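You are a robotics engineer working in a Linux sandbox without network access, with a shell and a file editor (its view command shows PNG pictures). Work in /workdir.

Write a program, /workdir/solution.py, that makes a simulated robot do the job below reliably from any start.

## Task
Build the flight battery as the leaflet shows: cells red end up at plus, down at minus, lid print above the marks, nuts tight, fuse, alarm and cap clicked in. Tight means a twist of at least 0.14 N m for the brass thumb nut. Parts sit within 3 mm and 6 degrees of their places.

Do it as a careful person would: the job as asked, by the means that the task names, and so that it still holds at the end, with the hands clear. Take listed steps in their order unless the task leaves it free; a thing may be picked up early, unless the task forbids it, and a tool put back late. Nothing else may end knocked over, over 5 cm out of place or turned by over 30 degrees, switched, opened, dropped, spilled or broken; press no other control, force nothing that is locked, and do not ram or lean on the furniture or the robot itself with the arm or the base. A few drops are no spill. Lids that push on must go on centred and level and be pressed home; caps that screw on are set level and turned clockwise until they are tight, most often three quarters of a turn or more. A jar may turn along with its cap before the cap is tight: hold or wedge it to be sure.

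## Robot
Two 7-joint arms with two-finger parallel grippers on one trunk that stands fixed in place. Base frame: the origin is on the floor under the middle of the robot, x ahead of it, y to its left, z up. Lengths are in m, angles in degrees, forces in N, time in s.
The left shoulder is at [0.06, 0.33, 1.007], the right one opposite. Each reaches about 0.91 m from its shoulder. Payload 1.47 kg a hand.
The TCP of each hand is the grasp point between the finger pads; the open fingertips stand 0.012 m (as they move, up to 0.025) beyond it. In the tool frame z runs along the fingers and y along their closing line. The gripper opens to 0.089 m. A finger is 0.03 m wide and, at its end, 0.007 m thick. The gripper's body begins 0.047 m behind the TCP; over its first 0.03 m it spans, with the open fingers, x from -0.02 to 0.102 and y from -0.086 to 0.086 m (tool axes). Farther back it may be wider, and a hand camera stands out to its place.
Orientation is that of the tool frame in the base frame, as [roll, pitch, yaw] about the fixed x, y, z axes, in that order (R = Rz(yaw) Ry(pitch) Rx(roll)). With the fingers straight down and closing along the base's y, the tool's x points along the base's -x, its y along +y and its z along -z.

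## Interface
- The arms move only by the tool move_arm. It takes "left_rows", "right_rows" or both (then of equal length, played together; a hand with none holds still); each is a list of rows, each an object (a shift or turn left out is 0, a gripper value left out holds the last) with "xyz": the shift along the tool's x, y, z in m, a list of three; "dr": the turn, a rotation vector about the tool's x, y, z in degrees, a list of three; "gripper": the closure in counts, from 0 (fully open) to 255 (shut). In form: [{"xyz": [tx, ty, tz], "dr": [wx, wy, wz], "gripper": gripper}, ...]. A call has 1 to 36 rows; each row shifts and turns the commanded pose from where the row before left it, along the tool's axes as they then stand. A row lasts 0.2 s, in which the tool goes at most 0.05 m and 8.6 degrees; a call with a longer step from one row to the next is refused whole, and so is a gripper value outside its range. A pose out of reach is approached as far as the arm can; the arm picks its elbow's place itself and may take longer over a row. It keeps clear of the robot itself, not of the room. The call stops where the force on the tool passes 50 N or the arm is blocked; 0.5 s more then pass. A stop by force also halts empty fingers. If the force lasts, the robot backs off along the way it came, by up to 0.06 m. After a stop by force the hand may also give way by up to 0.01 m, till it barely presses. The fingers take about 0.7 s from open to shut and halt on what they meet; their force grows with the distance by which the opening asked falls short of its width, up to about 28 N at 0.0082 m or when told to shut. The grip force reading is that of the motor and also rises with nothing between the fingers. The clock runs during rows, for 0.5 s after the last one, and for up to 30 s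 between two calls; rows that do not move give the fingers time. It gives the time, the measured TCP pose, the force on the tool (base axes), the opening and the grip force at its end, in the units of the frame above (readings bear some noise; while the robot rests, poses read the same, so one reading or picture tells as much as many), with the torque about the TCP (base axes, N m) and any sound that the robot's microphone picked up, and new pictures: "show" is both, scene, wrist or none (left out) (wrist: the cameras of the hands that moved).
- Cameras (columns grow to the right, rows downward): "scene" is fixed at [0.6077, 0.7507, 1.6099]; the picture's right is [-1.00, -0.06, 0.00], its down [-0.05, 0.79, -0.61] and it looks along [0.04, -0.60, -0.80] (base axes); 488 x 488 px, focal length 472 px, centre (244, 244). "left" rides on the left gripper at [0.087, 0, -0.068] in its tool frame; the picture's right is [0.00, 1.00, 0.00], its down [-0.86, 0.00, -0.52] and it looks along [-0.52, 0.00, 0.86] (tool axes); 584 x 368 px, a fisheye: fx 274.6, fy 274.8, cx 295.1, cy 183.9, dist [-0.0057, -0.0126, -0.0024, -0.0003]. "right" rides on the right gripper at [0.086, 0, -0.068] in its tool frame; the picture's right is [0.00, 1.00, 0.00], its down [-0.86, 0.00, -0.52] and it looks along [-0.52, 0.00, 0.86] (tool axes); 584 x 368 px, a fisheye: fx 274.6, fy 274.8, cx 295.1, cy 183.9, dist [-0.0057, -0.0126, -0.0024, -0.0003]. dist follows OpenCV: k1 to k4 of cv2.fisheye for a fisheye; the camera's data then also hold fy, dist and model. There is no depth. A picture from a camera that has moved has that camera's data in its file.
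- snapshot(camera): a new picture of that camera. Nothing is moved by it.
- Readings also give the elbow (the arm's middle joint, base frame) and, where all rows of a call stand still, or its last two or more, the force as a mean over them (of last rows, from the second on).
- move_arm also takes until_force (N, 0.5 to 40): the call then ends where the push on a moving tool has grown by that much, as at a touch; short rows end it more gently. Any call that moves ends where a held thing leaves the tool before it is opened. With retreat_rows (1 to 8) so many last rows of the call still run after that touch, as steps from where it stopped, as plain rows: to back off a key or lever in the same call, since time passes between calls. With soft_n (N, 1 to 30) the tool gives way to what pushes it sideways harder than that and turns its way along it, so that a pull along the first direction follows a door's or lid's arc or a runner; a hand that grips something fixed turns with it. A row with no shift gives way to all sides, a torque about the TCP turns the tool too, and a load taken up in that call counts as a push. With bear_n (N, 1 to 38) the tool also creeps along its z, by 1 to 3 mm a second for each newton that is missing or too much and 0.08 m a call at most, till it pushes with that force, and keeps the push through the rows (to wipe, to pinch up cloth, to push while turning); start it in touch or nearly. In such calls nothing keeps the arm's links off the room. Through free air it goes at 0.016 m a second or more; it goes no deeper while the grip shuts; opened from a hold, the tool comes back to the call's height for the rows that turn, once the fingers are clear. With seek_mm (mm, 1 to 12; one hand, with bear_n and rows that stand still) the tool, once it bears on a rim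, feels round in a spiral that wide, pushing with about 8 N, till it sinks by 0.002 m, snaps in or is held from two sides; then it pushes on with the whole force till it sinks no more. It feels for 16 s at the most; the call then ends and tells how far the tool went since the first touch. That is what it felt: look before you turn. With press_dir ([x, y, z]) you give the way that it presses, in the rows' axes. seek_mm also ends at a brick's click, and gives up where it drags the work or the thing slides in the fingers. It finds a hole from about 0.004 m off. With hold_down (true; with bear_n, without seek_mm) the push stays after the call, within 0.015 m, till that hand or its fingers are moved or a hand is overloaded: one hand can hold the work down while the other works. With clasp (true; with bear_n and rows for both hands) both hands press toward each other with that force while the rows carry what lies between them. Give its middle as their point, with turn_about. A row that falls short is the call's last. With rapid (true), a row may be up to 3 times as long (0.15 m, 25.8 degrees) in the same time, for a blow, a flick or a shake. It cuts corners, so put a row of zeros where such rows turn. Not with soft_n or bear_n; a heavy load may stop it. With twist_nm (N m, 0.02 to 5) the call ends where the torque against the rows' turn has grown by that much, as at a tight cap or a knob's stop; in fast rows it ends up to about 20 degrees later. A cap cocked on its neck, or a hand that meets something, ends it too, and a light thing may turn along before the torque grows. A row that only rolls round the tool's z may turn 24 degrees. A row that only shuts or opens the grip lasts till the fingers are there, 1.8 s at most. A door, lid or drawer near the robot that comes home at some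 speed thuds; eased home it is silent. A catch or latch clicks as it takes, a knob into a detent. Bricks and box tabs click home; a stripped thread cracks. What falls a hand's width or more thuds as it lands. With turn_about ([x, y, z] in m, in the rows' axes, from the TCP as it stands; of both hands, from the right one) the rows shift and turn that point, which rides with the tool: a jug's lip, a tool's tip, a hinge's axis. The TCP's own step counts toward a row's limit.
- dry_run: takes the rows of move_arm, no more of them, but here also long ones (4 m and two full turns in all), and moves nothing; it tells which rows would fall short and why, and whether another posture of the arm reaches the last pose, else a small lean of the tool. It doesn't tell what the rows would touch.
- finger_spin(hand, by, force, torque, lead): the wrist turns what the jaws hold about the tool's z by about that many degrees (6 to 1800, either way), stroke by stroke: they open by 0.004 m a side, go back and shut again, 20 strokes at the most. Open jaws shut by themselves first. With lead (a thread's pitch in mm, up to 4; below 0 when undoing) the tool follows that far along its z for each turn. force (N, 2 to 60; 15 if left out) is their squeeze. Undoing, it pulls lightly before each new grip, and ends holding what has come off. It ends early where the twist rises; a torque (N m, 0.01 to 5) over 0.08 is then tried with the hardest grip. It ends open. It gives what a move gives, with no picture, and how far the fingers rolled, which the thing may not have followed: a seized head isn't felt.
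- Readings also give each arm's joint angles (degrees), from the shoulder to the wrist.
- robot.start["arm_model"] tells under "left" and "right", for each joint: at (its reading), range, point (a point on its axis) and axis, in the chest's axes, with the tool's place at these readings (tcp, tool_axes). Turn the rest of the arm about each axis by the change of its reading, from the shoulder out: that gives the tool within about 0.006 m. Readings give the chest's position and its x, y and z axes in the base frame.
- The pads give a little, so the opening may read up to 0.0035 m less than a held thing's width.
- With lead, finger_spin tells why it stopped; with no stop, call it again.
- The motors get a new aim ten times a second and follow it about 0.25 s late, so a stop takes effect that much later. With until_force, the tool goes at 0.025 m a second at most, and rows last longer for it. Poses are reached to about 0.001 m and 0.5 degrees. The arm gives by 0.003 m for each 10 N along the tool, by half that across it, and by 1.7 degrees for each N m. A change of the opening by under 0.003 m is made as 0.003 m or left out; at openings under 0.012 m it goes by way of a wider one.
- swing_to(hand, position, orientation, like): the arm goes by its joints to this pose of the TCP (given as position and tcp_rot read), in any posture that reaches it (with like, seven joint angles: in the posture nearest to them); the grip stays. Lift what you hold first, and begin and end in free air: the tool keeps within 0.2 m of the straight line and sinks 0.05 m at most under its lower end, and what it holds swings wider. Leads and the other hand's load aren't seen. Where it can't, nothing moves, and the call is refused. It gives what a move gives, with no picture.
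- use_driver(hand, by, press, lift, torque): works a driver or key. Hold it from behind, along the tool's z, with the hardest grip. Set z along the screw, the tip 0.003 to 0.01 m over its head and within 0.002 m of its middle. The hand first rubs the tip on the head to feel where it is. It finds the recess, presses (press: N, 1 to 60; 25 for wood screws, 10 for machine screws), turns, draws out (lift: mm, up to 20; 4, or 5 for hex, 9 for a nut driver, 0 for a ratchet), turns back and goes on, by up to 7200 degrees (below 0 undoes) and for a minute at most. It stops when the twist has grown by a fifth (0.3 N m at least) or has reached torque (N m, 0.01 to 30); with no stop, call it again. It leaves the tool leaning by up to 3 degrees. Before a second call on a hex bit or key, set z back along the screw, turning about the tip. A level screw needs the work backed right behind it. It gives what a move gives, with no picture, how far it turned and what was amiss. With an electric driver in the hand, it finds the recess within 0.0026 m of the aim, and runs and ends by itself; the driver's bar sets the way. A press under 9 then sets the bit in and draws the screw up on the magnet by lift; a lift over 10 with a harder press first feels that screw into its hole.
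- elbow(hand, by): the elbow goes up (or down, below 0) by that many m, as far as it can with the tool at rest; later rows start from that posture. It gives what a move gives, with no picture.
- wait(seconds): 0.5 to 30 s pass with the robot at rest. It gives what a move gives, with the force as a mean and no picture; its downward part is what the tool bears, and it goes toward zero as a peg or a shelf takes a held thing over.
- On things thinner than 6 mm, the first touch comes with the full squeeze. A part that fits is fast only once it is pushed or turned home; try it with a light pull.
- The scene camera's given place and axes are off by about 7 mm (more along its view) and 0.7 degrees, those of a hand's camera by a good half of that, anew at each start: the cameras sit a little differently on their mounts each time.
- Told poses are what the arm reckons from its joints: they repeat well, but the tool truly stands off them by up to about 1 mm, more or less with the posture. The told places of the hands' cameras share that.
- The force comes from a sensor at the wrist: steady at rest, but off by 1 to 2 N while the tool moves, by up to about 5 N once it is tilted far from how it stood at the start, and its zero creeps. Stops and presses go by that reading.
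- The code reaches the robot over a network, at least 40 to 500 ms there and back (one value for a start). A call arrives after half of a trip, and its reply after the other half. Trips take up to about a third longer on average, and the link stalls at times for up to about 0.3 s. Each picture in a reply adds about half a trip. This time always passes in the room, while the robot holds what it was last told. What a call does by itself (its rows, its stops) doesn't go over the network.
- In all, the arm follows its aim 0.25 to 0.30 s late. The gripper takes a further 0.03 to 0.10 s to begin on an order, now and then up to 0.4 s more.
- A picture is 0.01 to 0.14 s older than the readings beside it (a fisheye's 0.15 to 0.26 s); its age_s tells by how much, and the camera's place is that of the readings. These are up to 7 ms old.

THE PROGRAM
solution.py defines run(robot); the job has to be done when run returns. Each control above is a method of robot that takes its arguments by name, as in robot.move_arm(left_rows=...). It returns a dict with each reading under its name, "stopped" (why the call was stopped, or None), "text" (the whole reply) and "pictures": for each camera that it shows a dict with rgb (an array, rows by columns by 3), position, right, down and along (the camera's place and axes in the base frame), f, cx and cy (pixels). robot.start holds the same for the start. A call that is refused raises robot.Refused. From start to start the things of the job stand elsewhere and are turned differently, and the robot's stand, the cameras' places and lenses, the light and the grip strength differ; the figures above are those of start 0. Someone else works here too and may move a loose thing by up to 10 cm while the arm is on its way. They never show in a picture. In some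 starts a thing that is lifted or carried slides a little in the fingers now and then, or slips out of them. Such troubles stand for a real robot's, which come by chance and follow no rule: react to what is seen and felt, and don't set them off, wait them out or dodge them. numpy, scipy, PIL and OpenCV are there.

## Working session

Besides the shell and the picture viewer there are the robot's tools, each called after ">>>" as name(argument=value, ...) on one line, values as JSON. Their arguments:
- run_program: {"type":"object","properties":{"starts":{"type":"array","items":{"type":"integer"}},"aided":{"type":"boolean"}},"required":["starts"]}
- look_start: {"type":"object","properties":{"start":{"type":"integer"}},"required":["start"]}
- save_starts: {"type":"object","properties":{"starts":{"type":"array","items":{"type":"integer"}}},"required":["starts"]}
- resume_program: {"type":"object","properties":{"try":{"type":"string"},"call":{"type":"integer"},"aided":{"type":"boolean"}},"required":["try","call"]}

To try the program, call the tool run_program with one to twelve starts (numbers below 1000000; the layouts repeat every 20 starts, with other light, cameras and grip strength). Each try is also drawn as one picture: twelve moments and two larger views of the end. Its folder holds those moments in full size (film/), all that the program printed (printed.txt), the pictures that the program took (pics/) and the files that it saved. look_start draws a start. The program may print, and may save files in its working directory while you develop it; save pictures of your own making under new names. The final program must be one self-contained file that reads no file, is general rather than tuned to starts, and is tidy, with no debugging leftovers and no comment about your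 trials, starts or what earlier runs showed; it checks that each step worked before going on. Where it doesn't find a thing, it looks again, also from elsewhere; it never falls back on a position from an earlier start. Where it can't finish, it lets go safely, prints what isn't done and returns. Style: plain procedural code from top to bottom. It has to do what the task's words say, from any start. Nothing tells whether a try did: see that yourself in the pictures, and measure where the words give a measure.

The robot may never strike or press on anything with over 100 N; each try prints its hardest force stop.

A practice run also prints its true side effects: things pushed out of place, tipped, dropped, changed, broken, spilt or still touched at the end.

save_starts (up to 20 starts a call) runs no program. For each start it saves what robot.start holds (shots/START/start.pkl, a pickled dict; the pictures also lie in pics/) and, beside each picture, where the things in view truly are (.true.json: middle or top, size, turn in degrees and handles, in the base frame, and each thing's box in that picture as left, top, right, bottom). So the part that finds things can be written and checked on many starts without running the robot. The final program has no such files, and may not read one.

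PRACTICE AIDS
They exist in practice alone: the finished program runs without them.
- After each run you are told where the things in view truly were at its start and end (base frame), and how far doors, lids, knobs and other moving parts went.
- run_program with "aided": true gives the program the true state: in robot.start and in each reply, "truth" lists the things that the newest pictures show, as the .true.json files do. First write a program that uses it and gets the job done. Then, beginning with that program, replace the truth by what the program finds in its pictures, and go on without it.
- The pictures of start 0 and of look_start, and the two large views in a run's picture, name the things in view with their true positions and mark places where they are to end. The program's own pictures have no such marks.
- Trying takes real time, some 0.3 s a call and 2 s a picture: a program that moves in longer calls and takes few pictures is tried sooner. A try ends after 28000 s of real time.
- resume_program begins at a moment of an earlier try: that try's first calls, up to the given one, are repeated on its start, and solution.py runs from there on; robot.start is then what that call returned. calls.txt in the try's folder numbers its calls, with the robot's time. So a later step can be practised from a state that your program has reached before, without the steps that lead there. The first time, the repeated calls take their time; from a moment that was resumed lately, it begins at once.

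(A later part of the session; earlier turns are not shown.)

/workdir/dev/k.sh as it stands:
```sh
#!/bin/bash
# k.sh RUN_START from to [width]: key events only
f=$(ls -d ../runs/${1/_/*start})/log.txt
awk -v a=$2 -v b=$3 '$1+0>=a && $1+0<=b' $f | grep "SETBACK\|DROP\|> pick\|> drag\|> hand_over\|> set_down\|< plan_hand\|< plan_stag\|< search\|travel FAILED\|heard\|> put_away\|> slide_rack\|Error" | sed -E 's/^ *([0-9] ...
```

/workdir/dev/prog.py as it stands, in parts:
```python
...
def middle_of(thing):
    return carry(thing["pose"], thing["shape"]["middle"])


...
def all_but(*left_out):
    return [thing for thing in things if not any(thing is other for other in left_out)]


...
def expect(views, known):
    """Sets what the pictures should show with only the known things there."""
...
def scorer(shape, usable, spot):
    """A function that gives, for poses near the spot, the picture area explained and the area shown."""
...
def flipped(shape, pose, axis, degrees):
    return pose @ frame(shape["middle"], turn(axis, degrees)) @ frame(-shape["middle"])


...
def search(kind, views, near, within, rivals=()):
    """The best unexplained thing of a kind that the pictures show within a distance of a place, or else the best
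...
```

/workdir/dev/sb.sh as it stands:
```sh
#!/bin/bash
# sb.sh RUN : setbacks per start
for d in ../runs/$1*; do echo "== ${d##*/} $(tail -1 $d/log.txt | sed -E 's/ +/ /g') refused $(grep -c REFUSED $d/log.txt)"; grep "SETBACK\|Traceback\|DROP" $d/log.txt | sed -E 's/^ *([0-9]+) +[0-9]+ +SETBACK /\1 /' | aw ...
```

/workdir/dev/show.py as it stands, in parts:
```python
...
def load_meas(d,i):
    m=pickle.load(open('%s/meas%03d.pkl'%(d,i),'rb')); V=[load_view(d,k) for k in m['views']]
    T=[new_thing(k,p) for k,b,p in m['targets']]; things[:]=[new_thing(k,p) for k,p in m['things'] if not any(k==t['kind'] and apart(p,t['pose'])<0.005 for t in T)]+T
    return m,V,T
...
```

>>> run_program(starts=[1000,1001,1004,1005,1008,1010,1012,1013,1017,1019])

```text
start 1000: the program ran to its end; ended at 2716 s after 1609 calls; force stops 0; side effects: none; picture: runs/042_start1000/film.png
truly, at the start (base frame, m): pack base middle [0.683, 0.018, 0.8], turned -68.0 degrees; blue cell middle [0.625, 0.528, 0.775], turned 42.0 degrees; blue cell middle [0.558, 0.271, 0.783], turned -96.0 degrees; blue cell middle [0.623, 0.264, 0.783], turned -96.0 degrees; blue cell middle [0.629, 0.324, 0.783], turned -96.0 degrees; blue cell middle [0.552, 0.211, 0.783], turned -96.0 degrees; blue cell middle [0.617, 0.205, 0.783], turned -96.0 degrees; side panel middle [0.713, 0.255, 0.793], turned -96.0 degrees; side panel middle [0.783, 0.249, 0.793], turned -96.0 degrees; cell grid middle [0.74, -0.294, 0.76], turned -92.0 degrees; copper link middle [0.699, -0.125, 0.748], turned -2.0 degrees; copper link middle [0.52, 0.017, 0.748], turned 70.0 degrees; copper link middle [0.495, -0.24, 0.748], turned 99.0 degrees; pack lid middle [0.854, -0.308, 0.756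], turned 111.0 degrees; brass thumb nut middle [0.605, -0.338, 0.755], turned -132.0 degrees; brass thumb nut middle [0.546, -0.423, 0.75], turned -2.0 degrees
truly, at the end (base frame, m): pack base middle [0.61, 0.002, 0.8], turned -89.0 degrees; blue cell middle [0.611, -0.061, 0.781], turned -98.0 degrees; side panel middle [0.594, 0.001, 0.791], turned -89.0 degrees; side panel middle [0.626, 0.002, 0.791], turned -89.0 degrees; cell grid middle [0.61, 0.002, 0.823], turned -90.0 degrees; pack lid middle [0.61, 0.001, 0.846], turned -90.0 degrees; brass thumb nut middle [0.609, 0.091, 0.855], turned 101.0 degrees; brass thumb nut middle [0.611, -0.087, 0.855], turned 96.0 degrees; blade fuse middle [0.609, 0.043, 0.863], turned 90.0 degrees; voltage alarm middle [0.61, 0.001, 0.864], turned 90.0 degrees; dust cap middle [0.61, -0.038, 0.861], turned 90.0 degrees; fittings board middle [0.689, -0.292, 0.748], turned -92.0 degrees; cell rack middle [0.668, 0.259, 0.755], turned -96.0 degrees

start 1001: the program ran to its end; ended at 2913 s after 1701 calls; force stops 0; side effects: none; picture: runs/042_start1001/film.png
truly, at the start (base frame, m): pack base middle [0.649, 0.008, 0.8], turned 58.0 degrees; blue cell middle [0.658, 0.496, 0.775], turned -27.0 degrees; blue cell middle [0.59, 0.256, 0.783], turned -85.0 degrees; blue cell middle [0.682, 0.261, 0.783], turned -160.0 degrees; blue cell middle [0.65, 0.321, 0.783], turned -85.0 degrees; blue cell middle [0.567, 0.177, 0.783], turned 26.0 degrees; blue cell middle [0.66, 0.201, 0.783], turned -85.0 degrees; side panel middle [0.746, 0.269, 0.793], turned -85.0 degrees; side panel middle [0.815, 0.275, 0.793], turned -85.0 degrees; cell grid middle [0.778, 0.007, 0.752], turned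 91.0 degrees; copper link middle [0.623, -0.451, 0.748], turned 79.0 degrees; copper link middle [0.645, -0.142, 0.756], turned 113.0 degrees; copper link middle [0.705, -0.352, 0.756], turned 118.0 degrees; pack lid middle [0.847, -0.276, 0.758], turned -99.0 degrees; brass thumb nut middle [0.525, -0.075, 0.747], turned 103.0 degrees; brass thumb nut middle [0.609, -0.28, 0.755], turned 171.0 degrees
truly, at the end (base frame, m): pack base middle [0.607, 0.013, 0.8], turned 92.0 degrees; blue cell middle [0.61, -0.049, 0.781], turned 28.0 degrees; side panel middle [0.591, 0.011, 0.791], turned -88.0 degrees; side panel middle [0.623, 0.014, 0.791], turned -88.0 degrees; cell grid middle [0.608, 0.013, 0.823], turned 92.0 degrees; pack lid middle [0.608, 0.013, 0.846], turned 92.0 degrees; brass thumb nut middle [0.611, -0.076, 0.855], turned 33.0 degrees; brass thumb nut middle [0.604, 0.102, 0.855], turned 73.0 degrees; blade fuse middle [0.609, -0.028, 0.862], turned 92.0 degrees; voltage alarm middle [0.608, 0.013, 0.864], turned 92.0 degrees; dust cap middle [0.606, 0.052, 0.861], turned -88.0 degrees; cell rack middle [0.698, 0.265, 0.755], turned -85.0 degrees

start 1004: the program ran to its end; ended at 3166 s after 1584 calls; force stops 0; side effects: none; picture: runs/042_start1004/film.png
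truly, at the start (base frame, m): pack base middle [0.691, 0.022, 0.8], turned -176.0 degrees; blue cell middle [0.552, 0.377, 0.783], turned 132.0 degrees; blue cell middle [0.577, 0.279, 0.783], turned -93.0 degrees; blue cell middle [0.642, 0.275, 0.783], turned -93.0 degrees; blue cell middle [0.645, 0.335, 0.783], turned -93.0 degrees; blue cell middle [0.573, 0.219, 0.783], turned -93.0 degrees; blue cell middle [0.638, 0.216, 0.783], turned -93.0 degrees; side panel middle [0.733, 0.27, 0.793], turned -93.0 degrees; side panel middle [0.802, 0.266, 0.793], turned -93.0 degrees; cell grid middle [0.712, -0.282, 0.76], turned -101.0 degrees; copper link middle [0.844, 0.099, 0.748], turned -12.0 degrees; copper link middle [0.739, -0.429, 0.748], turned 161.0 degrees; copper link middle [0.539, -0.137, 0.754], turned 18.0 degrees; pack lid middle [0.831, -0.242, 0.758], turned -122.0 degrees; brass thumb nut middle [0.511, -0.236, 0.747], turned -98.0 degrees; brass thumb nut middle [0.546, -0.306, 0.755], turned -73.0 degrees
truly, at the end (base frame, m): pack base middle [0.568, 0.013, 0.8], turned -91.0 degrees; side panel middle [0.552, 0.014, 0.791], turned -91.0 degrees; side panel middle [0.584, 0.013, 0.791], turned -91.0 degrees; cell grid middle [0.568, 0.013, 0.823], turned -91.0 degrees; pack lid middle [0.568, 0.014, 0.846], turned -91.0 degrees; brass thumb nut middle [0.57, 0.102, 0.855], turned 168.0 degrees; brass thumb nut middle [0.566, -0.076, 0.855], turned -44.0 degrees; blade fuse middle [0.569, 0.054, 0.862], turned 89.0 degrees; voltage alarm middle [0.568, 0.014, 0.864], turned 89.0 degrees; dust cap middle [0.567, -0.025, 0.861], turned -91.0 degrees; cell rack middle [0.686, 0.273, 0.755], turned -94.0 degrees

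start 1005: the program ran to its end; ended at 3744 s after 1959 calls; force stops 0; side effects: none; picture: runs/042_start1005/film.png
truly, at the start (base frame, m): pack base middle [0.673, 0.017, 0.8], turned -33.0 degrees; blue cell middle [0.614, 0.387, 0.783], turned 55.0 degrees; blue cell middle [0.629, 0.284, 0.783], turned -79.0 degrees; blue cell middle [0.693, 0.296, 0.783], turned -79.0 degrees; blue cell middle [0.682, 0.355, 0.783], turned -79.0 degrees; blue cell middle [0.575, 0.129, 0.775], turned 134.0 degrees; blue cell middle [0.704, 0.237, 0.783], turned -79.0 degrees; side panel middle [0.782, 0.313, 0.793], turned -79.0 degrees; side panel middle [0.851, 0.327, 0.793], turned -79.0 degrees; cell grid middle [0.77, -0.272, 0.76], turned -98.0 degrees; copper link middle [0.513, -0.081, 0.748], turned 110.0 degrees; copper link middle [0.524, -0.311, 0.748], turned -90.0 degrees; copper link middle [0.628, -0.303, 0.756], turned -137.0 degrees; pack lid middle [0.902, -0.258, 0.756], turned 171.0 degrees; brass thumb nut middle [0.528, -0.235, 0.747], turned -144.0 degrees; brass thumb nut middle [0.596, -0.354, 0.755], turned -27.0 degrees
truly, at the end (base frame, m): pack base middle [0.611, 0.0, 0.8], turned -110.0 degrees; side panel middle [0.627, -0.004, 0.791], turned -110.0 degrees; cell grid middle [0.611, 0.0, 0.823], turned -110.0 degrees; pack lid middle [0.611, 0.0, 0.846], turned -110.0 degrees; brass thumb nut middle [0.642, 0.084, 0.855], turned 156.0 degrees; brass thumb nut middle [0.581, -0.083, 0.855], turned -3.0 degrees; blade fuse middle [0.625, 0.039, 0.862], turned 70.0 degrees; voltage alarm middle [0.611, 0.0, 0.864], turned 69.0 degrees; dust cap middle [0.598, -0.036, 0.861], turned 70.0 degrees

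start 1008: the program ran to its end; ended at 2258 s after 1477 calls; force stops 0; side effects: pack side0 on the floor; picture: runs/042_start1008/film.png
truly, at the start (base frame, m): pack base middle [0.652, 0.135, 0.8], turned -92.0 degrees; blue cell middle [0.635, 0.456, 0.783], turned 42.0 degrees; blue cell middle [0.621, 0.37, 0.783], turned -85.0 degrees; blue cell middle [0.686, 0.376, 0.783], turned -85.0 degrees; blue cell middle [0.68, 0.436, 0.783], turned -85.0 degrees; blue cell middle [0.609, 0.282, 0.783], turned -180.0 degrees; blue cell middle [0.691, 0.317, 0.783], turned -85.0 degrees; side panel middle [0.776, 0.385, 0.793], turned -85.0 degrees; side panel middle [0.846, 0.392, 0.793], turned -85.0 degrees; cell grid middle [0.746, -0.227, 0.76], turned -91.0 degrees; copper link middle [0.727, 0.157, 0.748], turned 126.0 degrees; copper link middle [0.592, -0.4, 0.748], turned -10.0 degrees; copper link middle [0.722, -0.075, 0.756], turned -111.0 degrees; pack lid middle [0.902, -0.223, 0.755], turned -164.0 degrees; brass thumb nut middle [0.605, -0.074, 0.755], turned 85.0 degrees; brass thumb nut middle [0.56, -0.265, 0.755], turned -137.0 degrees
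truly, at the end (base frame, m): pack base middle [0.565, 0.029, 0.8], turned -110.0 degrees; blue cell middle [0.569, 0.041, 0.781], turned 52.0 degrees; blue cell middle [0.578, 0.064, 0.781], turned -34.0 degrees; blue cell middle [0.552, -0.006, 0.781], turned -74.0 degrees; blue cell middle [0.56, 0.017, 0.781], turned -112.0 degrees; blue cell middle [0.586, 0.088, 0.781], turned -179.0 degrees; blue cell middle [0.543, -0.029, 0.781], turned -59.0 degrees; side panel middle [0.354, 0.064, 0.001], turned -1.0 degrees; side panel middle [0.55, 0.035, 0.791], turned -110.0 degrees; cell grid middle [0.565, 0.029, 0.823], turned 70.0 degrees; copper link middle [0.548, -0.018, 0.824], turned 69.0 degrees; copper link middle [0.582, 0.077, 0.824], turned 70.0 degrees; copper link middle [0.565, 0.03, 0.824], turned -110.0 degrees; pack lid middle [0.902, -0.223, 0.755], turned -164.0 degrees; brass thumb nut middle [0.605, -0.074, 0.755], turned 85.0 degrees; brass thumb nut middle [0.56, -0.265, 0.755], turned -137.0 degrees
Not done: the panel is not where it was. Still to fit: 1 lid, 1 panel, 1 fuse, 1 cap, 2 nut, 1 alarm.

start 1010: the program ran to its end; ended at 9068 s after 7349 calls; force stops 0; side effects: none; picture: runs/042_start1010/film.png
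truly, at the start (base frame, m): pack base middle [0.681, -0.031, 0.8], turned -176.0 degrees; blue cell middle [0.524, 0.228, 0.775], turned -39.0 degrees; blue cell middle [0.62, 0.212, 0.783], turned -74.0 degrees; blue cell middle [0.682, 0.231, 0.783], turned -74.0 degrees; blue cell middle [0.666, 0.288, 0.783], turned -74.0 degrees; blue cell middle [0.606, 0.15, 0.783], turned 46.0 degrees; blue cell middle [0.699, 0.173, 0.783], turned -74.0 degrees; side panel middle [0.77, 0.256, 0.793], turned -74.0 degrees; side panel middle [0.837, 0.275, 0.793], turned -74.0 degrees; cell grid middle [0.719, -0.256, 0.76], turned -86.0 degrees; copper link middle [0.846, -0.024, 0.748], turned 134.0 degrees; copper link middle [0.889, -0.252, 0.748], turned 37.0 degrees; copper link middle [0.591, -0.502, 0.748], turned 160.0 degrees; pack lid middle [0.771, -0.248, 0.758], turned -86.0 degrees; brass thumb nut middle [0.548, -0.252, 0.755], turned 150.0 degrees; brass thumb nut middle [0.575, -0.351, 0.755], turned -3.0 degrees
truly, at the end (base frame, m): pack base middle [0.648, -0.008, 0.8], turned -127.0 degrees; blue cell middle [0.611, -0.057, 0.781], turned -50.0 degrees; side panel middle [0.66, -0.018, 0.791], turned -127.0 degrees; cell grid middle [0.648, -0.008, 0.823], turned -127.0 degrees; pack lid middle [0.648, -0.007, 0.846], turned 53.0 degrees; brass thumb nut middle [0.701, 0.063, 0.855], turned 86.0 degrees; brass thumb nut middle [0.594, -0.079, 0.855], turned -37.0 degrees; blade fuse middle [0.552, 0.059, 0.744], turned -120.0 degrees; voltage alarm middle [0.722, -0.103, 0.747], turned 58.0 degrees; dust cap middle [0.642, -0.258, 0.754], turned -4.0 degrees; fittings board middle [0.669, -0.26, 0.748], turned -86.0 degrees
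Not done: the fuse does not go in. Still to fit: 1 fuse, 1 cap, 1 alarm.

start 1012: the program ran to its end; ended at 2127 s after 1414 calls; force stops 0; side effects: none; picture: runs/042_start1012/film.png
truly, at the start (base frame, m): pack base middle [0.715, 0.141, 0.8], turned -4.0 degrees; blue cell middle [0.605, 0.482, 0.783], turned -74.0 degrees; blue cell middle [0.583, 0.388, 0.783], turned -106.0 degrees; blue cell middle [0.646, 0.371, 0.783], turned -106.0 degrees; blue cell middle [0.662, 0.428, 0.783], turned -106.0 degrees; blue cell middle [0.567, 0.33, 0.783], turned -106.0 degrees; blue cell middle [0.63, 0.313, 0.783], turned -106.0 degrees; side panel middle [0.733, 0.346, 0.793], turned -106.0 degrees; side panel middle [0.801, 0.327, 0.793], turned -106.0 degrees; cell grid middle [0.746, -0.128, 0.76], turned -86.0 degrees; copper link middle [0.877, -0.107, 0.748], turned -80.0 degrees; copper link middle [0.542, -0.259, 0.753], turned 27.0 degrees; copper link middle [0.553, -0.027, 0.756], turned -82.0 degrees; pack lid middle [0.811, -0.123, 0.758], turned -86.0 degrees; brass thumb nut middle [0.507, -0.034, 0.747], turned 122.0 degrees; brass thumb nut middle [0.606, -0.17, 0.755], turned -83.0 degrees
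truly, at the end (base frame, m): pack base middle [0.609, 0.09, 0.8], turned -50.0 degrees; blue cell middle [0.569, 0.137, 0.781], turned -108.0 degrees; blue cell middle [0.586, 0.118, 0.781], turned -125.0 degrees; blue cell middle [0.602, 0.099, 0.781], turned -126.0 degrees; blue cell middle [0.633, 0.061, 0.781], turned 104.0 degrees; blue cell middle [0.929, 0.054, 0.751], turned -7.0 degrees; blue cell middle [0.617, 0.08, 0.781], turned -85.0 degrees; side panel middle [0.732, 0.346, 0.793], turned -106.0 degrees; side panel middle [0.8, 0.327, 0.793], turned -106.0 degrees; cell grid middle [0.746, -0.128, 0.76], turned -86.0 degrees; copper link middle [0.877, -0.107, 0.748], turned -80.0 degrees; copper link middle [0.542, -0.259, 0.753], turned 27.0 degrees; copper link middle [0.553, -0.027, 0.756], turned -82.0 degrees; pack lid middle [0.811, -0.123, 0.758], turned -86.0 degrees; brass thumb nut middle [0.507, -0.034, 0.747], turned 122.0 degrees; brass thumb nut middle [0.606, -0.17, 0.755], turned -83.0 degrees
Not done: no hand gets at the cell. Still to fit: 1 lid, 2 panel, 1 cell, 1 grid, 1 fuse, 1 cap, 3 link, 2 nut, 1 alarm.

start 1013: the program ran to its end; ended at 3182 s after 1631 calls; force stops 0; side effects: none; picture: runs/042_start1013/film.png
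truly, at the start (base frame, m): pack base middle [0.696, 0.075, 0.8], turned 108.0 degrees; blue cell middle [0.544, 0.369, 0.775], turned 131.0 degrees; blue cell middle [0.625, 0.348, 0.783], turned -87.0 degrees; blue cell middle [0.73, 0.345, 0.783], turned 132.0 degrees; blue cell middle [0.687, 0.411, 0.783], turned -87.0 degrees; blue cell middle [0.526, 0.289, 0.775], turned -31.0 degrees; blue cell middle [0.694, 0.292, 0.783], turned -87.0 degrees; side panel middle [0.781, 0.356, 0.793], turned -87.0 degrees; side panel middle [0.851, 0.36, 0.793], turned -87.0 degrees; cell grid middle [0.516, -0.154, 0.752], turned 93.0 degrees; copper link middle [0.728, -0.119, 0.756], turned -119.0 degrees; copper link middle [0.532, 0.059, 0.748], turned -86.0 degrees; copper link middle [0.557, -0.441, 0.748], turned -31.0 degrees; pack lid middle [0.829, -0.247, 0.758], turned -97.0 degrees; brass thumb nut middle [0.611, -0.16, 0.755], turned -180.0 degrees; brass thumb nut middle [0.524, -0.304, 0.747], turned -71.0 degrees
truly, at the end (base frame, m): pack base middle [0.608, 0.017, 0.8], turned 88.0 degrees; blue cell middle [0.606, -0.046, 0.781], turned -3.0 degrees; side panel middle [0.623, 0.016, 0.791], turned -92.0 degrees; side panel middle [0.591, 0.018, 0.791], turned -92.0 degrees; cell grid middle [0.608, 0.017, 0.823], turned 88.0 degrees; pack lid middle [0.608, 0.017, 0.846], turned 88.0 degrees; brass thumb nut middle [0.61, 0.106, 0.855], turned 164.0 degrees; brass thumb nut middle [0.605, -0.072, 0.855], turned -148.0 degrees; blade fuse middle [0.606, -0.024, 0.862], turned -92.0 degrees; voltage alarm middle [0.608, 0.017, 0.864], turned 89.0 degrees; dust cap middle [0.609, 0.056, 0.861], turned 88.0 degrees; cell rack middle [0.735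, 0.354, 0.755], turned -87.0 degrees

start 1017: the program ran to its end; ended at 2774 s after 1610 calls; force stops 0; side effects: none; picture: runs/042_start1017/film.png
truly, at the start (base frame, m): pack base middle [0.656, -0.021, 0.8], turned -89.0 degrees; blue cell middle [0.597, 0.431, 0.775], turned 123.0 degrees; blue cell middle [0.602, 0.262, 0.783], turned -98.0 degrees; blue cell middle [0.728, 0.271, 0.783], turned 85.0 degrees; blue cell middle [0.675, 0.313, 0.783], turned -98.0 degrees; blue cell middle [0.594, 0.203, 0.783], turned -98.0 degrees; blue cell middle [0.658, 0.194, 0.783], turned -98.0 degrees; side panel middle [0.756, 0.241, 0.793], turned -98.0 degrees; side panel middle [0.826, 0.232, 0.793], turned -98.0 degrees; cell grid middle [0.802, -0.115, 0.757], turned -134.0 degrees; copper link middle [0.53, 0.075, 0.748], turned -73.0 degrees; copper link middle [0.504, -0.327, 0.748], turned 148.0 degrees; copper link middle [0.503, -0.192, 0.748], turned 58.0 degrees; pack lid middle [0.885, -0.296, 0.756], turned -8.0 degrees; brass thumb nut middle [0.578, -0.303, 0.755], turned -120.0 degrees; brass thumb nut middle [0.585, -0.377, 0.755], turned -52.0 degrees
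truly, at the end (base frame, m): pack base middle [0.644, 0.0, 0.8], turned -90.0 degrees; blue cell middle [0.645, -0.063, 0.781], turned -61.0 degrees; side panel middle [0.628, 0.0, 0.791], turned 90.0 degrees; cell grid middle [0.644, -0.001, 0.823], turned -90.0 degrees; pack lid middle [0.644, -0.001, 0.846], turned -90.0 degrees; brass thumb nut middle [0.644, 0.089, 0.855], turned -158.0 degrees; brass thumb nut middle [0.645, -0.089, 0.855], turned -21.0 degrees; blade fuse middle [0.644, 0.04, 0.862], turned 90.0 degrees; voltage alarm middle [0.644, -0.001, 0.864], turned 90.0 degrees; dust cap middle [0.644, -0.04, 0.861], turned 90.0 degrees; fittings board middle [0.696, -0.302, 0.748], turned -85.0 degrees

start 1019: the program ran to its end; ended at 4877 s after 2483 calls; force stops 0; side effects: none; picture: runs/042_start1019/film.png
truly, at the start (base frame, m): pack base middle [0.679, -0.069, 0.8], turned 149.0 degrees; blue cell middle [0.619, 0.443, 0.75], turned 177.0 degrees; blue cell middle [0.611, 0.276, 0.783], turned -97.0 degrees; blue cell middle [0.71, 0.282, 0.783], turned -90.0 degrees; blue cell middle [0.683, 0.327, 0.783], turned -97.0 degrees; blue cell middle [0.523, 0.119, 0.775], turned 21.0 degrees; blue cell middle [0.668, 0.208, 0.783], turned -97.0 degrees; side panel middle [0.766, 0.256, 0.793], turned -97.0 degrees; side panel middle [0.835, 0.248, 0.793], turned -97.0 degrees; cell grid middle [0.717, -0.541, 0.759], turned 77.0 degrees; copper link middle [0.815, 0.062, 0.748], turned 135.0 degrees; copper link middle [0.505, -0.342, 0.748], turned -51.0 degrees; copper link middle [0.584, -0.466, 0.756], turned 151.0 degrees; pack lid middle [0.857, -0.358, 0.758], turned 5.0 degrees; brass thumb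 nut middle [0.55, -0.191, 0.747], turned -42.0 degrees; brass thumb nut middle [0.578, -0.405, 0.755], turned -123.0 degrees
truly, at the end (base frame, m): pack base middle [0.607, -0.005, 0.8], turned 87.0 degrees; side panel middle [0.591, -0.004, 0.791], turned -93.0 degrees; cell grid middle [0.607, -0.005, 0.824], turned -94.0 degrees; pack lid middle [0.607, -0.006, 0.846], turned 87.0 degrees; brass thumb nut middle [0.602, -0.094, 0.855], turned 33.0 degrees; brass thumb nut middle [0.612, 0.084, 0.856], turned 29.0 degrees; blade fuse middle [0.604, -0.047, 0.862], turned 87.0 degrees; voltage alarm middle [0.559, -0.029, 0.747], turned -149.0 degrees; dust cap middle [0.707, -0.308, 0.754], turned 118.0 degrees; fittings board middle [0.716, -0.387, 0.748], turned -104.0 degrees
Not done: there is no clear way to the alarm. Still to fit: 1 cap, 1 alarm.
```

```bash
cd /workdir/dev; ./sb.sh 042 | sed -E 's/ up\[[^]]*\] yaw[-0-9.]+( m[-0-9.]+ f[0-9.]+)?//g; s/ +/ /g' | cut -c1-900; tail -1 f2.txt
```

```text
== 042_start1000 1609 2716 END real 1956 cpu 295 mem 252 refused 0
 175 265 DROP cell[609.6 38.5 954.3]; 177 offer the cell slipped out of the fingers; 498 763 DROP grid[650.7 0.8 898.5]; 500 offer the grid slipped out of the fingers; 564 870 DROP grid[ 730.2 -299.7 794.4]; 566 set_down the grid slipped out of the fingers; 950 1458 DROP lid[ 729.8 -300.1 792.4]; 952 set_down the lid slipped out of the fingers; 1120 grasp the nut is not where it was
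== 042_start1001 1701 2913 END real 2049 cpu 342 mem 253 refused 0
 426 640 DROP grid[ 551.2 -239.6 786.2]; 428 set_down the grid slipped out of the fingers; 740 pick the panel slipped out of the fingers; 856 pick the lid slipped out of the fingers; 1083 1736 DROP nut[729.7 90.9 780.9]; 1085 set_down the nut slipped out of the fingers; 1315 2339 DROP fuse[ 668.9 -113.5 913.9]; 1317 offer the fuse slipped out of the fingers; 1583 2739 DROP cap[ 657.9 -133.9 895.8]; 1585 offer the cap slipped out of the fingers
== 042_start1004 1584 3166 END real 2041 cpu 373 mem 245 refused 0
 82 159 DROP alarm[ 609.3 -450.5 781. ]; 84 set_down the alarm slipped out of the fingers; 191 351 DROP cell[610.9 76. 954.5]; 193 offer the cell slipped out of the fingers; 803 1432 DROP lid[ 828.8 -243.8 798.1]; 805 pick the lid slipped out of the fingers; 1378 2721 DROP cap[612.8 -33.5 953.1]; 1380 offer the cap slipped out of the fingers
== 042_start1005 1958 3743 END real 2279 cpu 377 mem 257 refused 1
224 offer the cell slipped out of the fingers; 275 491 DROP cell[613.9 13.8 915.5]; 277 offer the cell slipped out of the fingers; 428 791 DROP cell[781.8 165. 831.5]; 430 set_down the cell slipped out of the fingers; 619 1131 DROP grid[648.6 -11.8 899.2]; 621 watch the grid slipped out of the fingers; 1019 1840 DROP lid[ 837.6 -177. 823.3]; 1021 offer the lid slipped out of the fingers; 1073 pick the lid slipped out of the fingers; 1299 lower_in the nut does not go in; 1368 pick the nut slipped out of the fingers; 1825 align the cap has slid too far in the fingers
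== 042_start1008 1477 2258 END real 1715 cpu 386 mem 230 refused 0
 178 278 DROP cell[577.7 66.6 914.8]; 180 watch the cell slipped out of the fingers; 295 offer the cell slipped out of the fingers; 499 754 DROP grid[601.8 17.7 900.7]; 501 watch the grid slipped out of the fingers; 807 1218 DROP panel[534.2 42.7 923.7]; 809 offer the panel slipped out of the fingers; 880 advance no loose panel is to be seen; 919 inspect the panel is not where it was; 950 advance no loose panel is to be seen x5; 1098 inspect the panel is not where it was; 1128 advance no loose panel is to be seen x2; 1192 inspect the panel is not where it was; 1222 advance no loose panel is to be seen x2; 1285 inspect the panel is not where it was; 1316 advance no loose panel is to be seen x2; 1380 inspect the panel is not where it was; 1411 advance no loose panel is to be seen x2; 1474 inspect the panel is not where it was
== 042_start1010 7349 9068 END real 5784 cpu 600 mem 251 refused 0
 268 404 DROP cell[665.3 289.4 863.4]; 270 offer the cell slipped out of the fingers; 457 669 DROP grid[ 694.1 -134.7 849.4]; 459 offer the grid slipped out of the fingers; 875 1297 DROP lid[643.4 -20.4 896.6]; 877 watch the lid slipped out of the fingers; 937 1400 DROP lid[549.8 249.6 920.4]; 1558 lower_in the fuse does not go in; 1657 find_pack the pack is not to be seen; 1940 lower_in the fuse does not go in x18
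== 042_start1012 1414 2127 END real 1527 cpu 310 mem 218 refused 0
 127 205 DROP cell[570.1 137.7 955.1]; 129 offer the cell slipped out of the fingers; 364 drag no hand gets at the cell x27
== 042_start1013 1631 3182 END real 2095 cpu 308 mem 248 refused 0
 444 788 DROP grid[648.9 14. 900.4]; 446 offer the grid slipped out of the fingers; 508 899 DROP grid[700.1 120.2 752.5]; 594 1041 DROP link[609.8 -33.4 887.9]; 596 watch the link slipped out of the fingers; 1291 2609 DROP fuse[ 679. -246.6 833. ]; 1293 offer the fuse slipped out of the fingers
== 042_start1017 1610 2774 END real 2014 cpu 338 mem 224 refused 0
 81 137 DROP base[609.8 0.3 833.9]; 83 set_down the base slipped out of the fingers; 509 797 DROP grid[650. -2.1 898.7]; 511 offer the grid slipped out of the fingers; 571 898 DROP grid[652.4 -4.3 794.2]; 573 pick the grid slipped out of the fingers; 869 1345 DROP panel[577.4 -2.2 924.2]; 871 offer the panel slipped out of the fingers
== 042_start1019 2481 4877 END real 2980 cpu 718 mem 264 refused 2
 441 758 DROP grid[651.8 0.8 898.6]; 443 watch the grid slipped out of the fingers; 497 grasp the grid is not where it was x4; 1037 1801 DROP lid[ 855.4 -356.9 798.9]; 1039 pick the lid slipped out of the fingers; 1247 2231 DROP nut[606.6 83.9 893. ]; 1249 watch the nut slipped out of the fingers; 1430 tighten_nuts a nut does not come tight; 1611 3243 DROP alarm[580.4 -81.2 933.9]; 1613 offer the alarm slipped out of the fingers; 1660 grasp there is no clear way to the alarm x19
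risk 26.9 of 178 nut0.50 nut0.50 nut0.50 | 71 398s 0.57,0.02,89 link nut alarm 
```

```bash
cd /workdir/dev; ./k.sh 042_1010 860 1130 170; awk '$1>=1000 && $1<=1100' ../runs/042_start1010/log.txt | grep "measure#\|sits\|misfit" | cut -c1-220
```

```text
875 DROP lid[643 -20 896] up[-0. 0. 1.] yaw-120.1
877 SETBACK watch the lid slipped out of the fingers
909 < search lid[693. -35 749] up[ 0. 0.02 -1. ] yaw47 
909 < search alarm[ 722 -102 746] up[-0.02 -1. 0.02] yaw-122 
921 < handover plan
921 > hand_over(lid[691 -34 750. ] up[ 0. 0. -1.] yaw47 plan(right c1 Y place lean 15) plan(left c0 Y place lean 0 open 58/58) P[545. 241 920. ] z[0 0.87 0. ] x[-0.87 0 0
921 > pick(lid[691 -34 750. ] up[ 0. 0. -1.] yaw47 plan(right c1 Y place lean 15))
937 DROP lid[549 249 920] up[0. 1. 0.] yaw150.2
994 < stage = [plan(right c1 Y place lean 0),True] 5s
994 > pick(nut[ 548 -251 755] up[-0. -0. 1.] yaw0 plan(right c1 Y place lean 0))
1005 > set_down(right P[550. 90. 740.] z[0. 0. 1.] x[ 0.17 0.98 -0. ] 0.0360)
1032 > pick(nut[551 88 747] up[-0. -0. 1.] yaw0 plan(left c0 Y place lean 0))
1104 > pick(nut[ 574 -349 755] up[ 0. -0. 1.] yaw21 plan(right c0 Y place lean 0))
1010 1516   measure#156 measure_held nut 63/99 d[ 0.11  0.58 -1.95] r[-1.6  0.3  0. ]
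1039 1563    measure#157 grasp nut 112/129 d[ 0.83  0.16 -2.59] r[ 0.3 -0.2 -0. ]
1039 1563    measure#158 grasp nut 415/533 d[ 0.32 -0.02 -1.76] r[0.4 0.1 0. ]
1050 1578    measure#159 is_there lid 213/288 d[ 0.18  0.4  -0.14] r[-0.  -0.   0.1]
1055 1587     measure#160 measure_held nut 77/146 d[ 1.53  0.77 -2.87] r[-0.4  0.9 -0. ]; lid 507/699 d[ 0.    0.04 -0.01] r[-0.  0. -0.]
1055 1587     measure#161 follow_studs studs 62/114 d[ 0.09 -0.33  0.01] r[-0. -0. -0.]
1055 1587     < misfit(nut[657.   77.5 881.8] up[-0.02  0.    1.  ] yaw30.0 m0.78 f0.85 P[654.8  76.1 878. ] z[0. 0. 1.] x[ 0.87  0.5  -0.  ]) = 0.0028 
1059 1590     measure#162 measure_held nut 101/151 d[ 0.2  -0.11  0.12] r[ 0.7 -1.1  0. ]; lid 530/705 d[-0.04  0.13 -0.24] r[-0.  0.  0.]
1059 1590     measure#163 follow_studs studs 58/114 d[ 0.3 -0.3  0. ] r[-0.  0. -0.]
1059 1590     < misfit(nut[655.   76.2 884.7] up[ 0.02 -0.01  1.  ] yaw30.0 m0.78 f0.85 P[655.   75.9 877.7] z[0. 0. 1.] x[ 0.87  0.5  -0.  ]) = 0.0004 
1063 1593     measure#164 measure_held nut 100/148 d[-0.12 -0.16  0.42] r[ 0.1 -0.1  0. ]; lid 513/699 d[-0.25  0.51 -0.23] r[-0.  0. -0.]
1063 1593     measure#165 follow_studs studs 48/90 d[0.02 0.11 0.02] r[ 0. -0. -0.]
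1063 1593     < misfit(nut[654.7  76.3 873.6] up[0.01 0.   1.  ] yaw30.0 m0.78 f0.85 P[654.8  76.4 865.7] z[0. 0. 1.] x[ 0.87  0.5  -0.  ]) = 0.0002 
1070 1603    measure#166 sits nut 224/265 d[-1.68  0.23  1.73] r[ 0.1 -0.   0. ]; lid 507/696 d[-0.88 -0.02 -0.75] r[-0.   0.   0.5]
1070 1603   < sits(nut[655.2  77.9 857. ] up[0.   0.01 1.  ] yaw30.1 m0.78 f0.85 seat(nut [-89.   0.  12.]) [[0.0001, 0.0001, 0.0001, 0.0009, 0.0009, 0.0009],[0.0015, 0.0015, 0.0015, 0.0052, 0.0052, 0.0052]] 0.0040) = Tr
1075 1610     measure#167 sits nut 93/129 d[ 0.12  0.23 -0.55] r[-0.2 -0.6 -0. ]; lid 119/165 d[-0.11  0.13  0.2 ] r[ 0.  0. -0.]
1075 1610    < sits(nut[653.   76.6 859. ] up[-0. -0.  1.] yaw-119.9 m0.78 f0.85 seat(nut [-89.   0.  12.]) [[0.0001, 0.0001, 0.0001, 0.0009, 0.0009, 0.0009],[0.0015, 0.0015, 0.0015, 0.0052, 0.0052, 0.0052]] 0.0040) = Tr
1091 1725     measure#168 sits nut 204/268 d[-0.2  -0.2  -0.41] r[0.5 0.2 0. ]; lid 434/589 d[-0.12 -0.01 -0.23] r[-0.   0.  -0.1]
1091 1725    < sits(nut[653.   76.8 857.2] up[ 0. -0.  1.] yaw-119.5 m0.78 f0.85 seat(nut [-89.   0.  12.]) [[0.001, 0.001, 0.001, 0.0052, 0.0052, 0.0052],[0.001, 0.001, 0.001, 0.0052, 0.0052, 0.0052]] 0.0040) = True 
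```

```bash
cd /workdir/dev; awk '$1>=907 && $1<=985' ../runs/042_start1010/log.txt | sed -E 's/^ *([0-9]+) +[0-9]+ +/\1 /; s/ +/ /g' | grep -v "is_there\|ground" | cut -c1-190; cat show.py | head -30
```

```text
908 views [(197, 'r')]
909 > find_pack()
909 < find_pack = None 
909 < search(lid [0.7, 0.0] 1) = lid[693. -35.4 749.9] up[ 0. 0.02 -1. ] yaw47.4 m0.91 f0.86 
909 < search(alarm [0.7, 0.0] 1) = alarm[ 722.7 -102.5 746.4] up[-0.02 -1. 0.02] yaw-122.5 m0.67 f0.76 
909 measure#141 take_stock tray 1985/2169 d[ 0.11 -0.25 -0.09] r[-0. -0. -0.1]; rack 4293/5288 d[ 0.41 0.11 -0.14] r[-0. -0.2 0. ]
909 < take_stock = None 5s
909 > advance(seat(lid [ 0. 0. 96.]))
909 > inspect(lid[693. -35.4 750. ] up[-0. -0. -1.] yaw47.4 m0.91 f0.86)
910 . move_arm right [ 420.2 -499.6 1000.1] F [2.0, 0.4, -0.3] T [-0.05, 0.29, -0.01] w88.8 
913 views [(198, 'r')]
916 views [(199, 'r')]
921 views [(200, 'r')]
921 < inspect = [{},{},{}] 3s
921 < plan_transfer(lid[691.6 -34.7 750. ] up[ 0. 0. -1.] yaw47.5 m0.91 f0.86 arr [0.0] [0.0346, -0.0201, 0.055]) = None 
921 < plan_handover(lid[691.6 -34.7 750. ] up[ 0. 0. -1.] yaw47.5 m0.91 f0.86 arr [0.0346, -0.0201, 0.055]) = [plan(right c1.5 Y place lean 15 open 47/47),plan(left c0.5 Y place lean 0 open 
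921 > hand_over(lid[691.6 -34.7 750. ] up[ 0. 0. -1.] yaw47.5 m0.91 f0.86 plan(right c1.5 Y place lean 15 open 47/47) plan(left c0.5 Y place lean 0 open 58/58) P[545. 241.3 920. ] z[0.5 0.87
921 > pick(lid[691.6 -34.7 750. ] up[ 0. 0. -1.] yaw47.5 m0.91 f0.86 plan(right c1.5 Y place lean 15 open 47/47))
921 > grasp(lid[691.6 -34.7 750. ] up[ 0. 0. -1.] yaw47.5 m0.91 f0.86 plan(right c1.5 Y place lean 15 open 47/47))
922 . move_arm right [699.5 -49.5 848. ] F [1.6, -0.3, -0.7] T [0.06, 0.25, 0.0] w88.8 
926 views [(201, 'r')]
926 measure#142 grasp lid 157/174 d[ 0.18 0.08 -0.17] r[-0. -0.2 -0.1]
926 measure#143 grasp lid 800/841 d[ 0.12 0.03 -0.12] r[ 0. 0.2 -0. ]
927 . move_arm right [723.4 -0.3 824.3] F [1.3, 0.8, -0.6] T [-0.08, 0.17, 0.03] w47.2 
929 . move_arm right [722.8 -0.3 779.9] F [1.4, 0.6, -0.3] T [-0.07, 0.21, 0.03] w47.2 
930 . move_arm right [723.3 0.2 774.1] F [1.4, 0.7, -0.3] T [-0.07, 0.2, 0.04] w47.2 
931 . move_arm right [723.3 0.2 774.2] F [1.5, 0.7, 0.0] T [-0.09, 0.22, 0.04] w42.0 
931 < grasp = 0.0000 
933 < pick = None 
937 DROP lid[549.8 249.6 920.4] up[0. 1. 0.] yaw150.2 m0.91 f0.86
941 views [(202, 'r')]
941 measure#144 measure_held lid 53/76 d[ 2.54 -1.69 -0.15] r[-0. -0.3 -0.3]
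941 < follow_slide(right P[544.9 241. 920.1] z[0.5 0.87 0. ] x[-0.87 0.5 0. ]) = False 
941 > grasp(lid[552.5 247.9 919.9] up[0. 1. 0.01] yaw149.8 m0.91 f0.86 plan(left c0.5 Y place lean 0 open 58/58) [])
942 . move_arm left [ 420. 500.1 1000. ] F [0.1, 0.0, -0.3] T [0.0, 0.0, 0.01] w88.4 
946 views [(203, 'l')]
946 measure#145 grasp lid 229/329 d[-0.1 -1.04 0.27] r[ 0.3 0.6 -0.9]
946 measure#146 grasp lid 229/329 d[-0.1 -1.07 0.26] r[-0.2 0.9 -0.9]
947 . move_arm left [585.1 303.7 919.7] F [0.8, 0.5, -0.2] T [-0.03, 0.0, -0.06] w57.6 
949 . move_arm left [562.8 264.7 919.9] F [1.1, 0.9, -0.3] T [-0.04, 0.0, -0.07] w57.6 
950 . move_arm left [560. 259.2 920.6] F [1.1, 0.6, -0.3] T [-0.04, 0.01, -0.1] w57.6 
951 . move_arm left [560.1 259.3 919.9] F [1.0, 0.6, 0.5] T [0.01, 0.01, -0.05] w42.0 
951 < grasp = -0.1000 
951 > let_go(right 0.0470)
952 . move_arm right [497.2 252. 920.2] F [0.1, 4.3, -3.9] T [0.58, -0.14, -0.14] w47.2 
953 < let_go = None 
954 < hand_over = None 
954 > insert(plan(left c0.5 Y place lean 0 open 58/58) seat(lid [ 0. 0. 96.]) P[ 0. 0. 96.] z[-0. -0. 1.] x[ 1. -0. -0.])
954 > offer(left seat(lid [ 0. 0. 96.]) P[ 0. 0. 96.] z[-0. -0. 1.] x[ 1. -0. -0.])
963 views [(204, 'l')]
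963 > watch(left seat(lid [ 0. 0. 96.]) P[ 0. 0. 96.] z[-0. -0. 1.] x[ 1. -0. -0.])
966 < watch = True 
966 > align([left,right] seat(lid [ 0. 0. 96.]) P[ 0. 0. 96.] z[-0. -0. 1.] x[ 1. -0. -0.] 0.0420)
970 views [(205, 'l'), (206, 'r')]
970 measure#148 measure_held lid 294/503 d[ 0.17 -0.04 -0.52] r[0.3 0.1 0.1]; base 249/291 d[-0.02 0.38 -0.08] r[-0. -0. 0.3]
970 < follow_slide(left P[645.1 -21.2 878. ] z[-0. 0. 1.] x[-0.5 -0.87 -0. ]) = True 
970 measure#149 measure_held lid 291/496 d[ 0.07 -0.06 0.05] r[0.1 0.2 0. ]; base 250/292 d[ 0.03 -0.03 -0.05] r[-0. -0. 0.]
970 measure#150 follow_studs studs 74/125 d[-0.04 0.26 -0.01] r[0. 0. 0.]
970 < misfit(lid[645.3 -21.2 887.5] up[-0. -0.01 1. ] yaw-120.0 m0.91 f0.86 P[644.9 -20.8 877.9] z[-0. 0. 1.] x[-0.5 -0.87 0. ]) = 0.0008 
970 < align = None 
970 < offer = [left,right] 5s
970 > lower_in([left,right] seat(lid [ 0. 0. 96.]) P[ 0. 0. 96.] z[-0. -0. 1.] x[ 1. -0. -0.])
970 > align([left,right] seat(lid [ 0. 0. 96.]) P[ 0. 0. 96.] z[-0. -0. 1.] x[ 1. -0. -0.] 0.0300)
974 views [(207, 'l'), (208, 'r')]
974 measure#151 measure_held lid 288/505 d[0.26 0.2 0.09] r[0.1 0.2 0.1]; base 256/294 d[ 0.15 -0.03 0.06] r[-0. -0. 0.]
974 < follow_slide(left P[644.8 -19.7 865.9] z[-0.01 0. 1. ] x[-0.5 -0.87 -0. ]) = False 
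974 measure#152 follow_studs studs 62/125 d[-0.11 0.22 -0.01] r[0. 0. 0.]
974 < misfit(lid[645. -19.5 875.9] up[-0. 0. 1.] yaw-120.0 m0.91 f0.86 P[645. -20.7 866.1] z[-0. 0. 1.] x[-0.5 -0.87 0. ]) = 0.0012 
974 < align = None 
976 . move_arm left [610.2 -0.2 861. ] F [0.5, -0.3, 0.4] T [0.02, 0.02, 0.01] w42.0 stopped in row 33 (left hand): TOUCH 
976 < height_over(lid[610.6 -0.2 845.8] up[0. 0. 1.] yaw-120.0 m0.91 f0.86 seat(lid [ 0. 0. 96.])) = -0.0002 
976 < lower_in = None 
976 > let_go(left 0.0580)
977 . move_arm left [610.2 -0.2 860.9] F [0.3, -0.2, 0.0] T [0.05, 0.04, 0.01] w58.0 
978 < let_go = None 
981 views [(209, 'l'), (210, 'r')]
981 < height_over(lid[610.6 -0.2 845.8] up[0. 0. 1.] yaw-120.0 m0.91 f0.86 seat(lid [ 0. 0. 96.])) = -0.0002 
981 measure#153 sits lid 460/668 d[-0.17 0.07 -0.5 ] r[-0.3 -0.2 -0. ]; base 249/288 d[-0.29 -0.35 0.48] r[-0. -0. -0.1]
981 < height_over(lid[610.2 -0.7 845.5] up[0. 0. 1.] yaw-120.0 m0.91 f0.86 seat(lid [ 0. 0. 96.])) = -0.0010 
981 < sits(lid[610.6 -0.2 845.8] up[0. 0. 1.] yaw-120.0 m0.91 f0.86 seat(lid [ 0. 0. 96.]) [[0.0001, 0.0001, 0.0001, 0.0009, 0.0009, 0.0009],[0.0015, 0.0015, 0.0015, 0.0052, 0.0052, 0.0052]]
981 < insert = None 6s
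981 > make_fast(lid[610.2 -0.7 845.5] up[0. 0. 1.] yaw-120.0 m0.91 f0.86 seat(lid [ 0. 0. 96.]))
981 < make_fast = True 
981 < advance = True 18s
981 > advance(seat(nut [-89. 0. 12.]))
981 > inspect(nut[ 548.7 -251.7 755.5] up[-0. 0. 1.] yaw0.0 m0.78 f0.85)
983 . move_arm right [493.8 -11.3 897.7] F [1.7, 3.4, 0.1] T [-0.25, 0.17, -0.46] w88.8 
# show.py run_dir scale radius m40 v12 ... : overlays of measures (m) or views (v) into a.png
from off import *
def rundir(s): return glob.glob('/workdir/runs/%s*'%s)[0] if '_' not in s else glob.glob('/workdir/runs/%s_start%s'%tuple(s.split('_')))[0]
def load_view(d,i):
    v=pickle.load(open('%s/view%03d.pkl'%(d,i),'rb')); v['rgb']=cv2.imdecode(v['png'],1)
    v['hands']=[{'kind':'hand','pose':p,'shape':hand_shape(round(w/MM))} for p,w in v['hands']]
    v['hands'][0]['shape']={**v['hands'][0]['shape'],'blocks':v['hands'][0]['shape']['blocks'][:-4]}
    return v
def load_meas(d,i):
    m=pickle.load(open('%s/meas%03d.pkl'%(d,i),'rb')); V=[load_view(d,k) for k in m['views']]
    T=[new_thing(k,p) for k,b,p in m['targets']]; things[:]=[new_thing(k,p) for k,p in m['things'] if not any(k==t['kind'] and apart(p,t['pose'])<0.005 for t in T)]+T
    return m,V,T
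def overlay(v,T,s,r,centre):
    im=draw(v,[],s,(centre,r) if r else None,1.4); lo=np.round(pixels_of(v,centre)).astype(int)-r if r else np.zeros(2)
    for t in T:
        pts,tan=visible_edges(t,v['camera'][:3,3],all_but(t)+v['hands'])
        if not len(pts): continue
        uv=((pixels_of(v,pts)-lo+0.5)*s-0.5).round().astype(int); ok=(uv>=0).all(1)&(uv[:,0]<im.shape[1]-1)&(uv[:,1]<im.shape[0]-1)
        for a in(0,1): im[uv[ok,1]+a,uv[ok,0]]=(0,255,255)
    return im
def refit_cameras(V,T,doubt=spread(2,0.4)):
    for v in V:
        tw=np.zeros(6); st=doubt**-2.0
        for reach in(7,5,3,2,1.5):
            cam=v['camera']@twisted(tw); M=np.diag(st); p=-st*tw
            for t in T:
                pts,tan=visible_edges(t,cam[:3,3],all_but(t)+v['hands']); k=in_picture(v,project(v,carry(inverse(cam),pts)),6)
                if k.any():
                    o,w,sl=edge_terms(v,cam,pts[k],tan[k],reach); J=-twist_terms(cam,pts[k],sl); M+=J.T@(J*w[:,None]); p+=J.T@(w*o)
            tw+=np.linalg.solve(M,p)
```

```bash
cd /workdir/dev; tail -22 show.py | cut -c1-200 | head -8; cat > t67.py <<'E'
import re,glob,sys
exec(open('show.py').read().split("def overlay")[0])
for d in sorted(glob.glob('/workdir/runs/04[02]*')):
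    out=[]
    for l in open(d+'/log.txt'):
        m=re.search(r'measure#(\d+) (measure_held lid .*; base|sits lid)',l)
        if m:
            M,V,T=load_meas(d,int(m[1])); t=T[0]
            V=[{**v,'camera':c,'shaded':True} for v,c in zip(V,M['refined'])]
            expect(V,all_but(t))
            e,s=scorer(t['shape'],V,middle_of(t))(np.array([t['pose'],flipped(t['shape'],t['pose'],Z,180)]))
            out.append('%s%d:%.3f'%(m[2][0],len(V),(e[0]-e[1])/s.mean()))
    print(d[-9:],*out)
E
python3 t67.py
```

```text
def refit_cameras(V,T,doubt=spread(2,0.4)):
    for v in V:
        tw=np.zeros(6); st=doubt**-2.0
        for reach in(7,5,3,2,1.5):
            cam=v['camera']@twisted(tw); M=np.diag(st); p=-st*tw
            for t in T:
                pts,tan=visible_edges(t,cam[:3,3],all_but(t)+v['hands']); k=in_picture(v,project(v,carry(inverse(cam),pts)),6)
                if k.any():
_start900 m2:0.089 m2:0.093 s2:-0.014
_start901 m2:0.169 m2:0.174 s2:-0.007
_start902 m2:-0.070 m2:0.033 s2:0.080
_start903 m2:0.034 m2:0.001 s2:0.076
_start904 m2:0.198 m2:0.229 s2:0.033
_start905 m2:0.026 m2:0.028 s2:0.128
_start906 m2:-0.003 m2:0.002 s2:0.066
_start908 m2:-0.109 m2:-0.127 s2:0.091
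_start911 m2:0.072 m2:0.073 s2:-0.033
_start918 m2:0.058 m2:-0.008 s2:0.120
start1000 m2:0.002 m2:0.026 s2:0.121
start1001 m2:0.174 m2:0.179 m2:0.180 s2:-0.014
start1004 m2:0.006 m2:0.010 m2:0.003 s2:0.044
start1005 m2:0.202 m2:0.199 m2:0.072 s2:-0.015
start1008
start1010 m2:-0.106 m2:-0.106 m2:-0.108 s2:0.017
start1012
start1013 m2:0.121 m2:0.121 m2:0.116 s2:-0.005
start1017 m2:0.039 m2:0.090 s2:0.016
start1019 m2:0.277 m2:0.264 m2:0.107 s2:0.123
```

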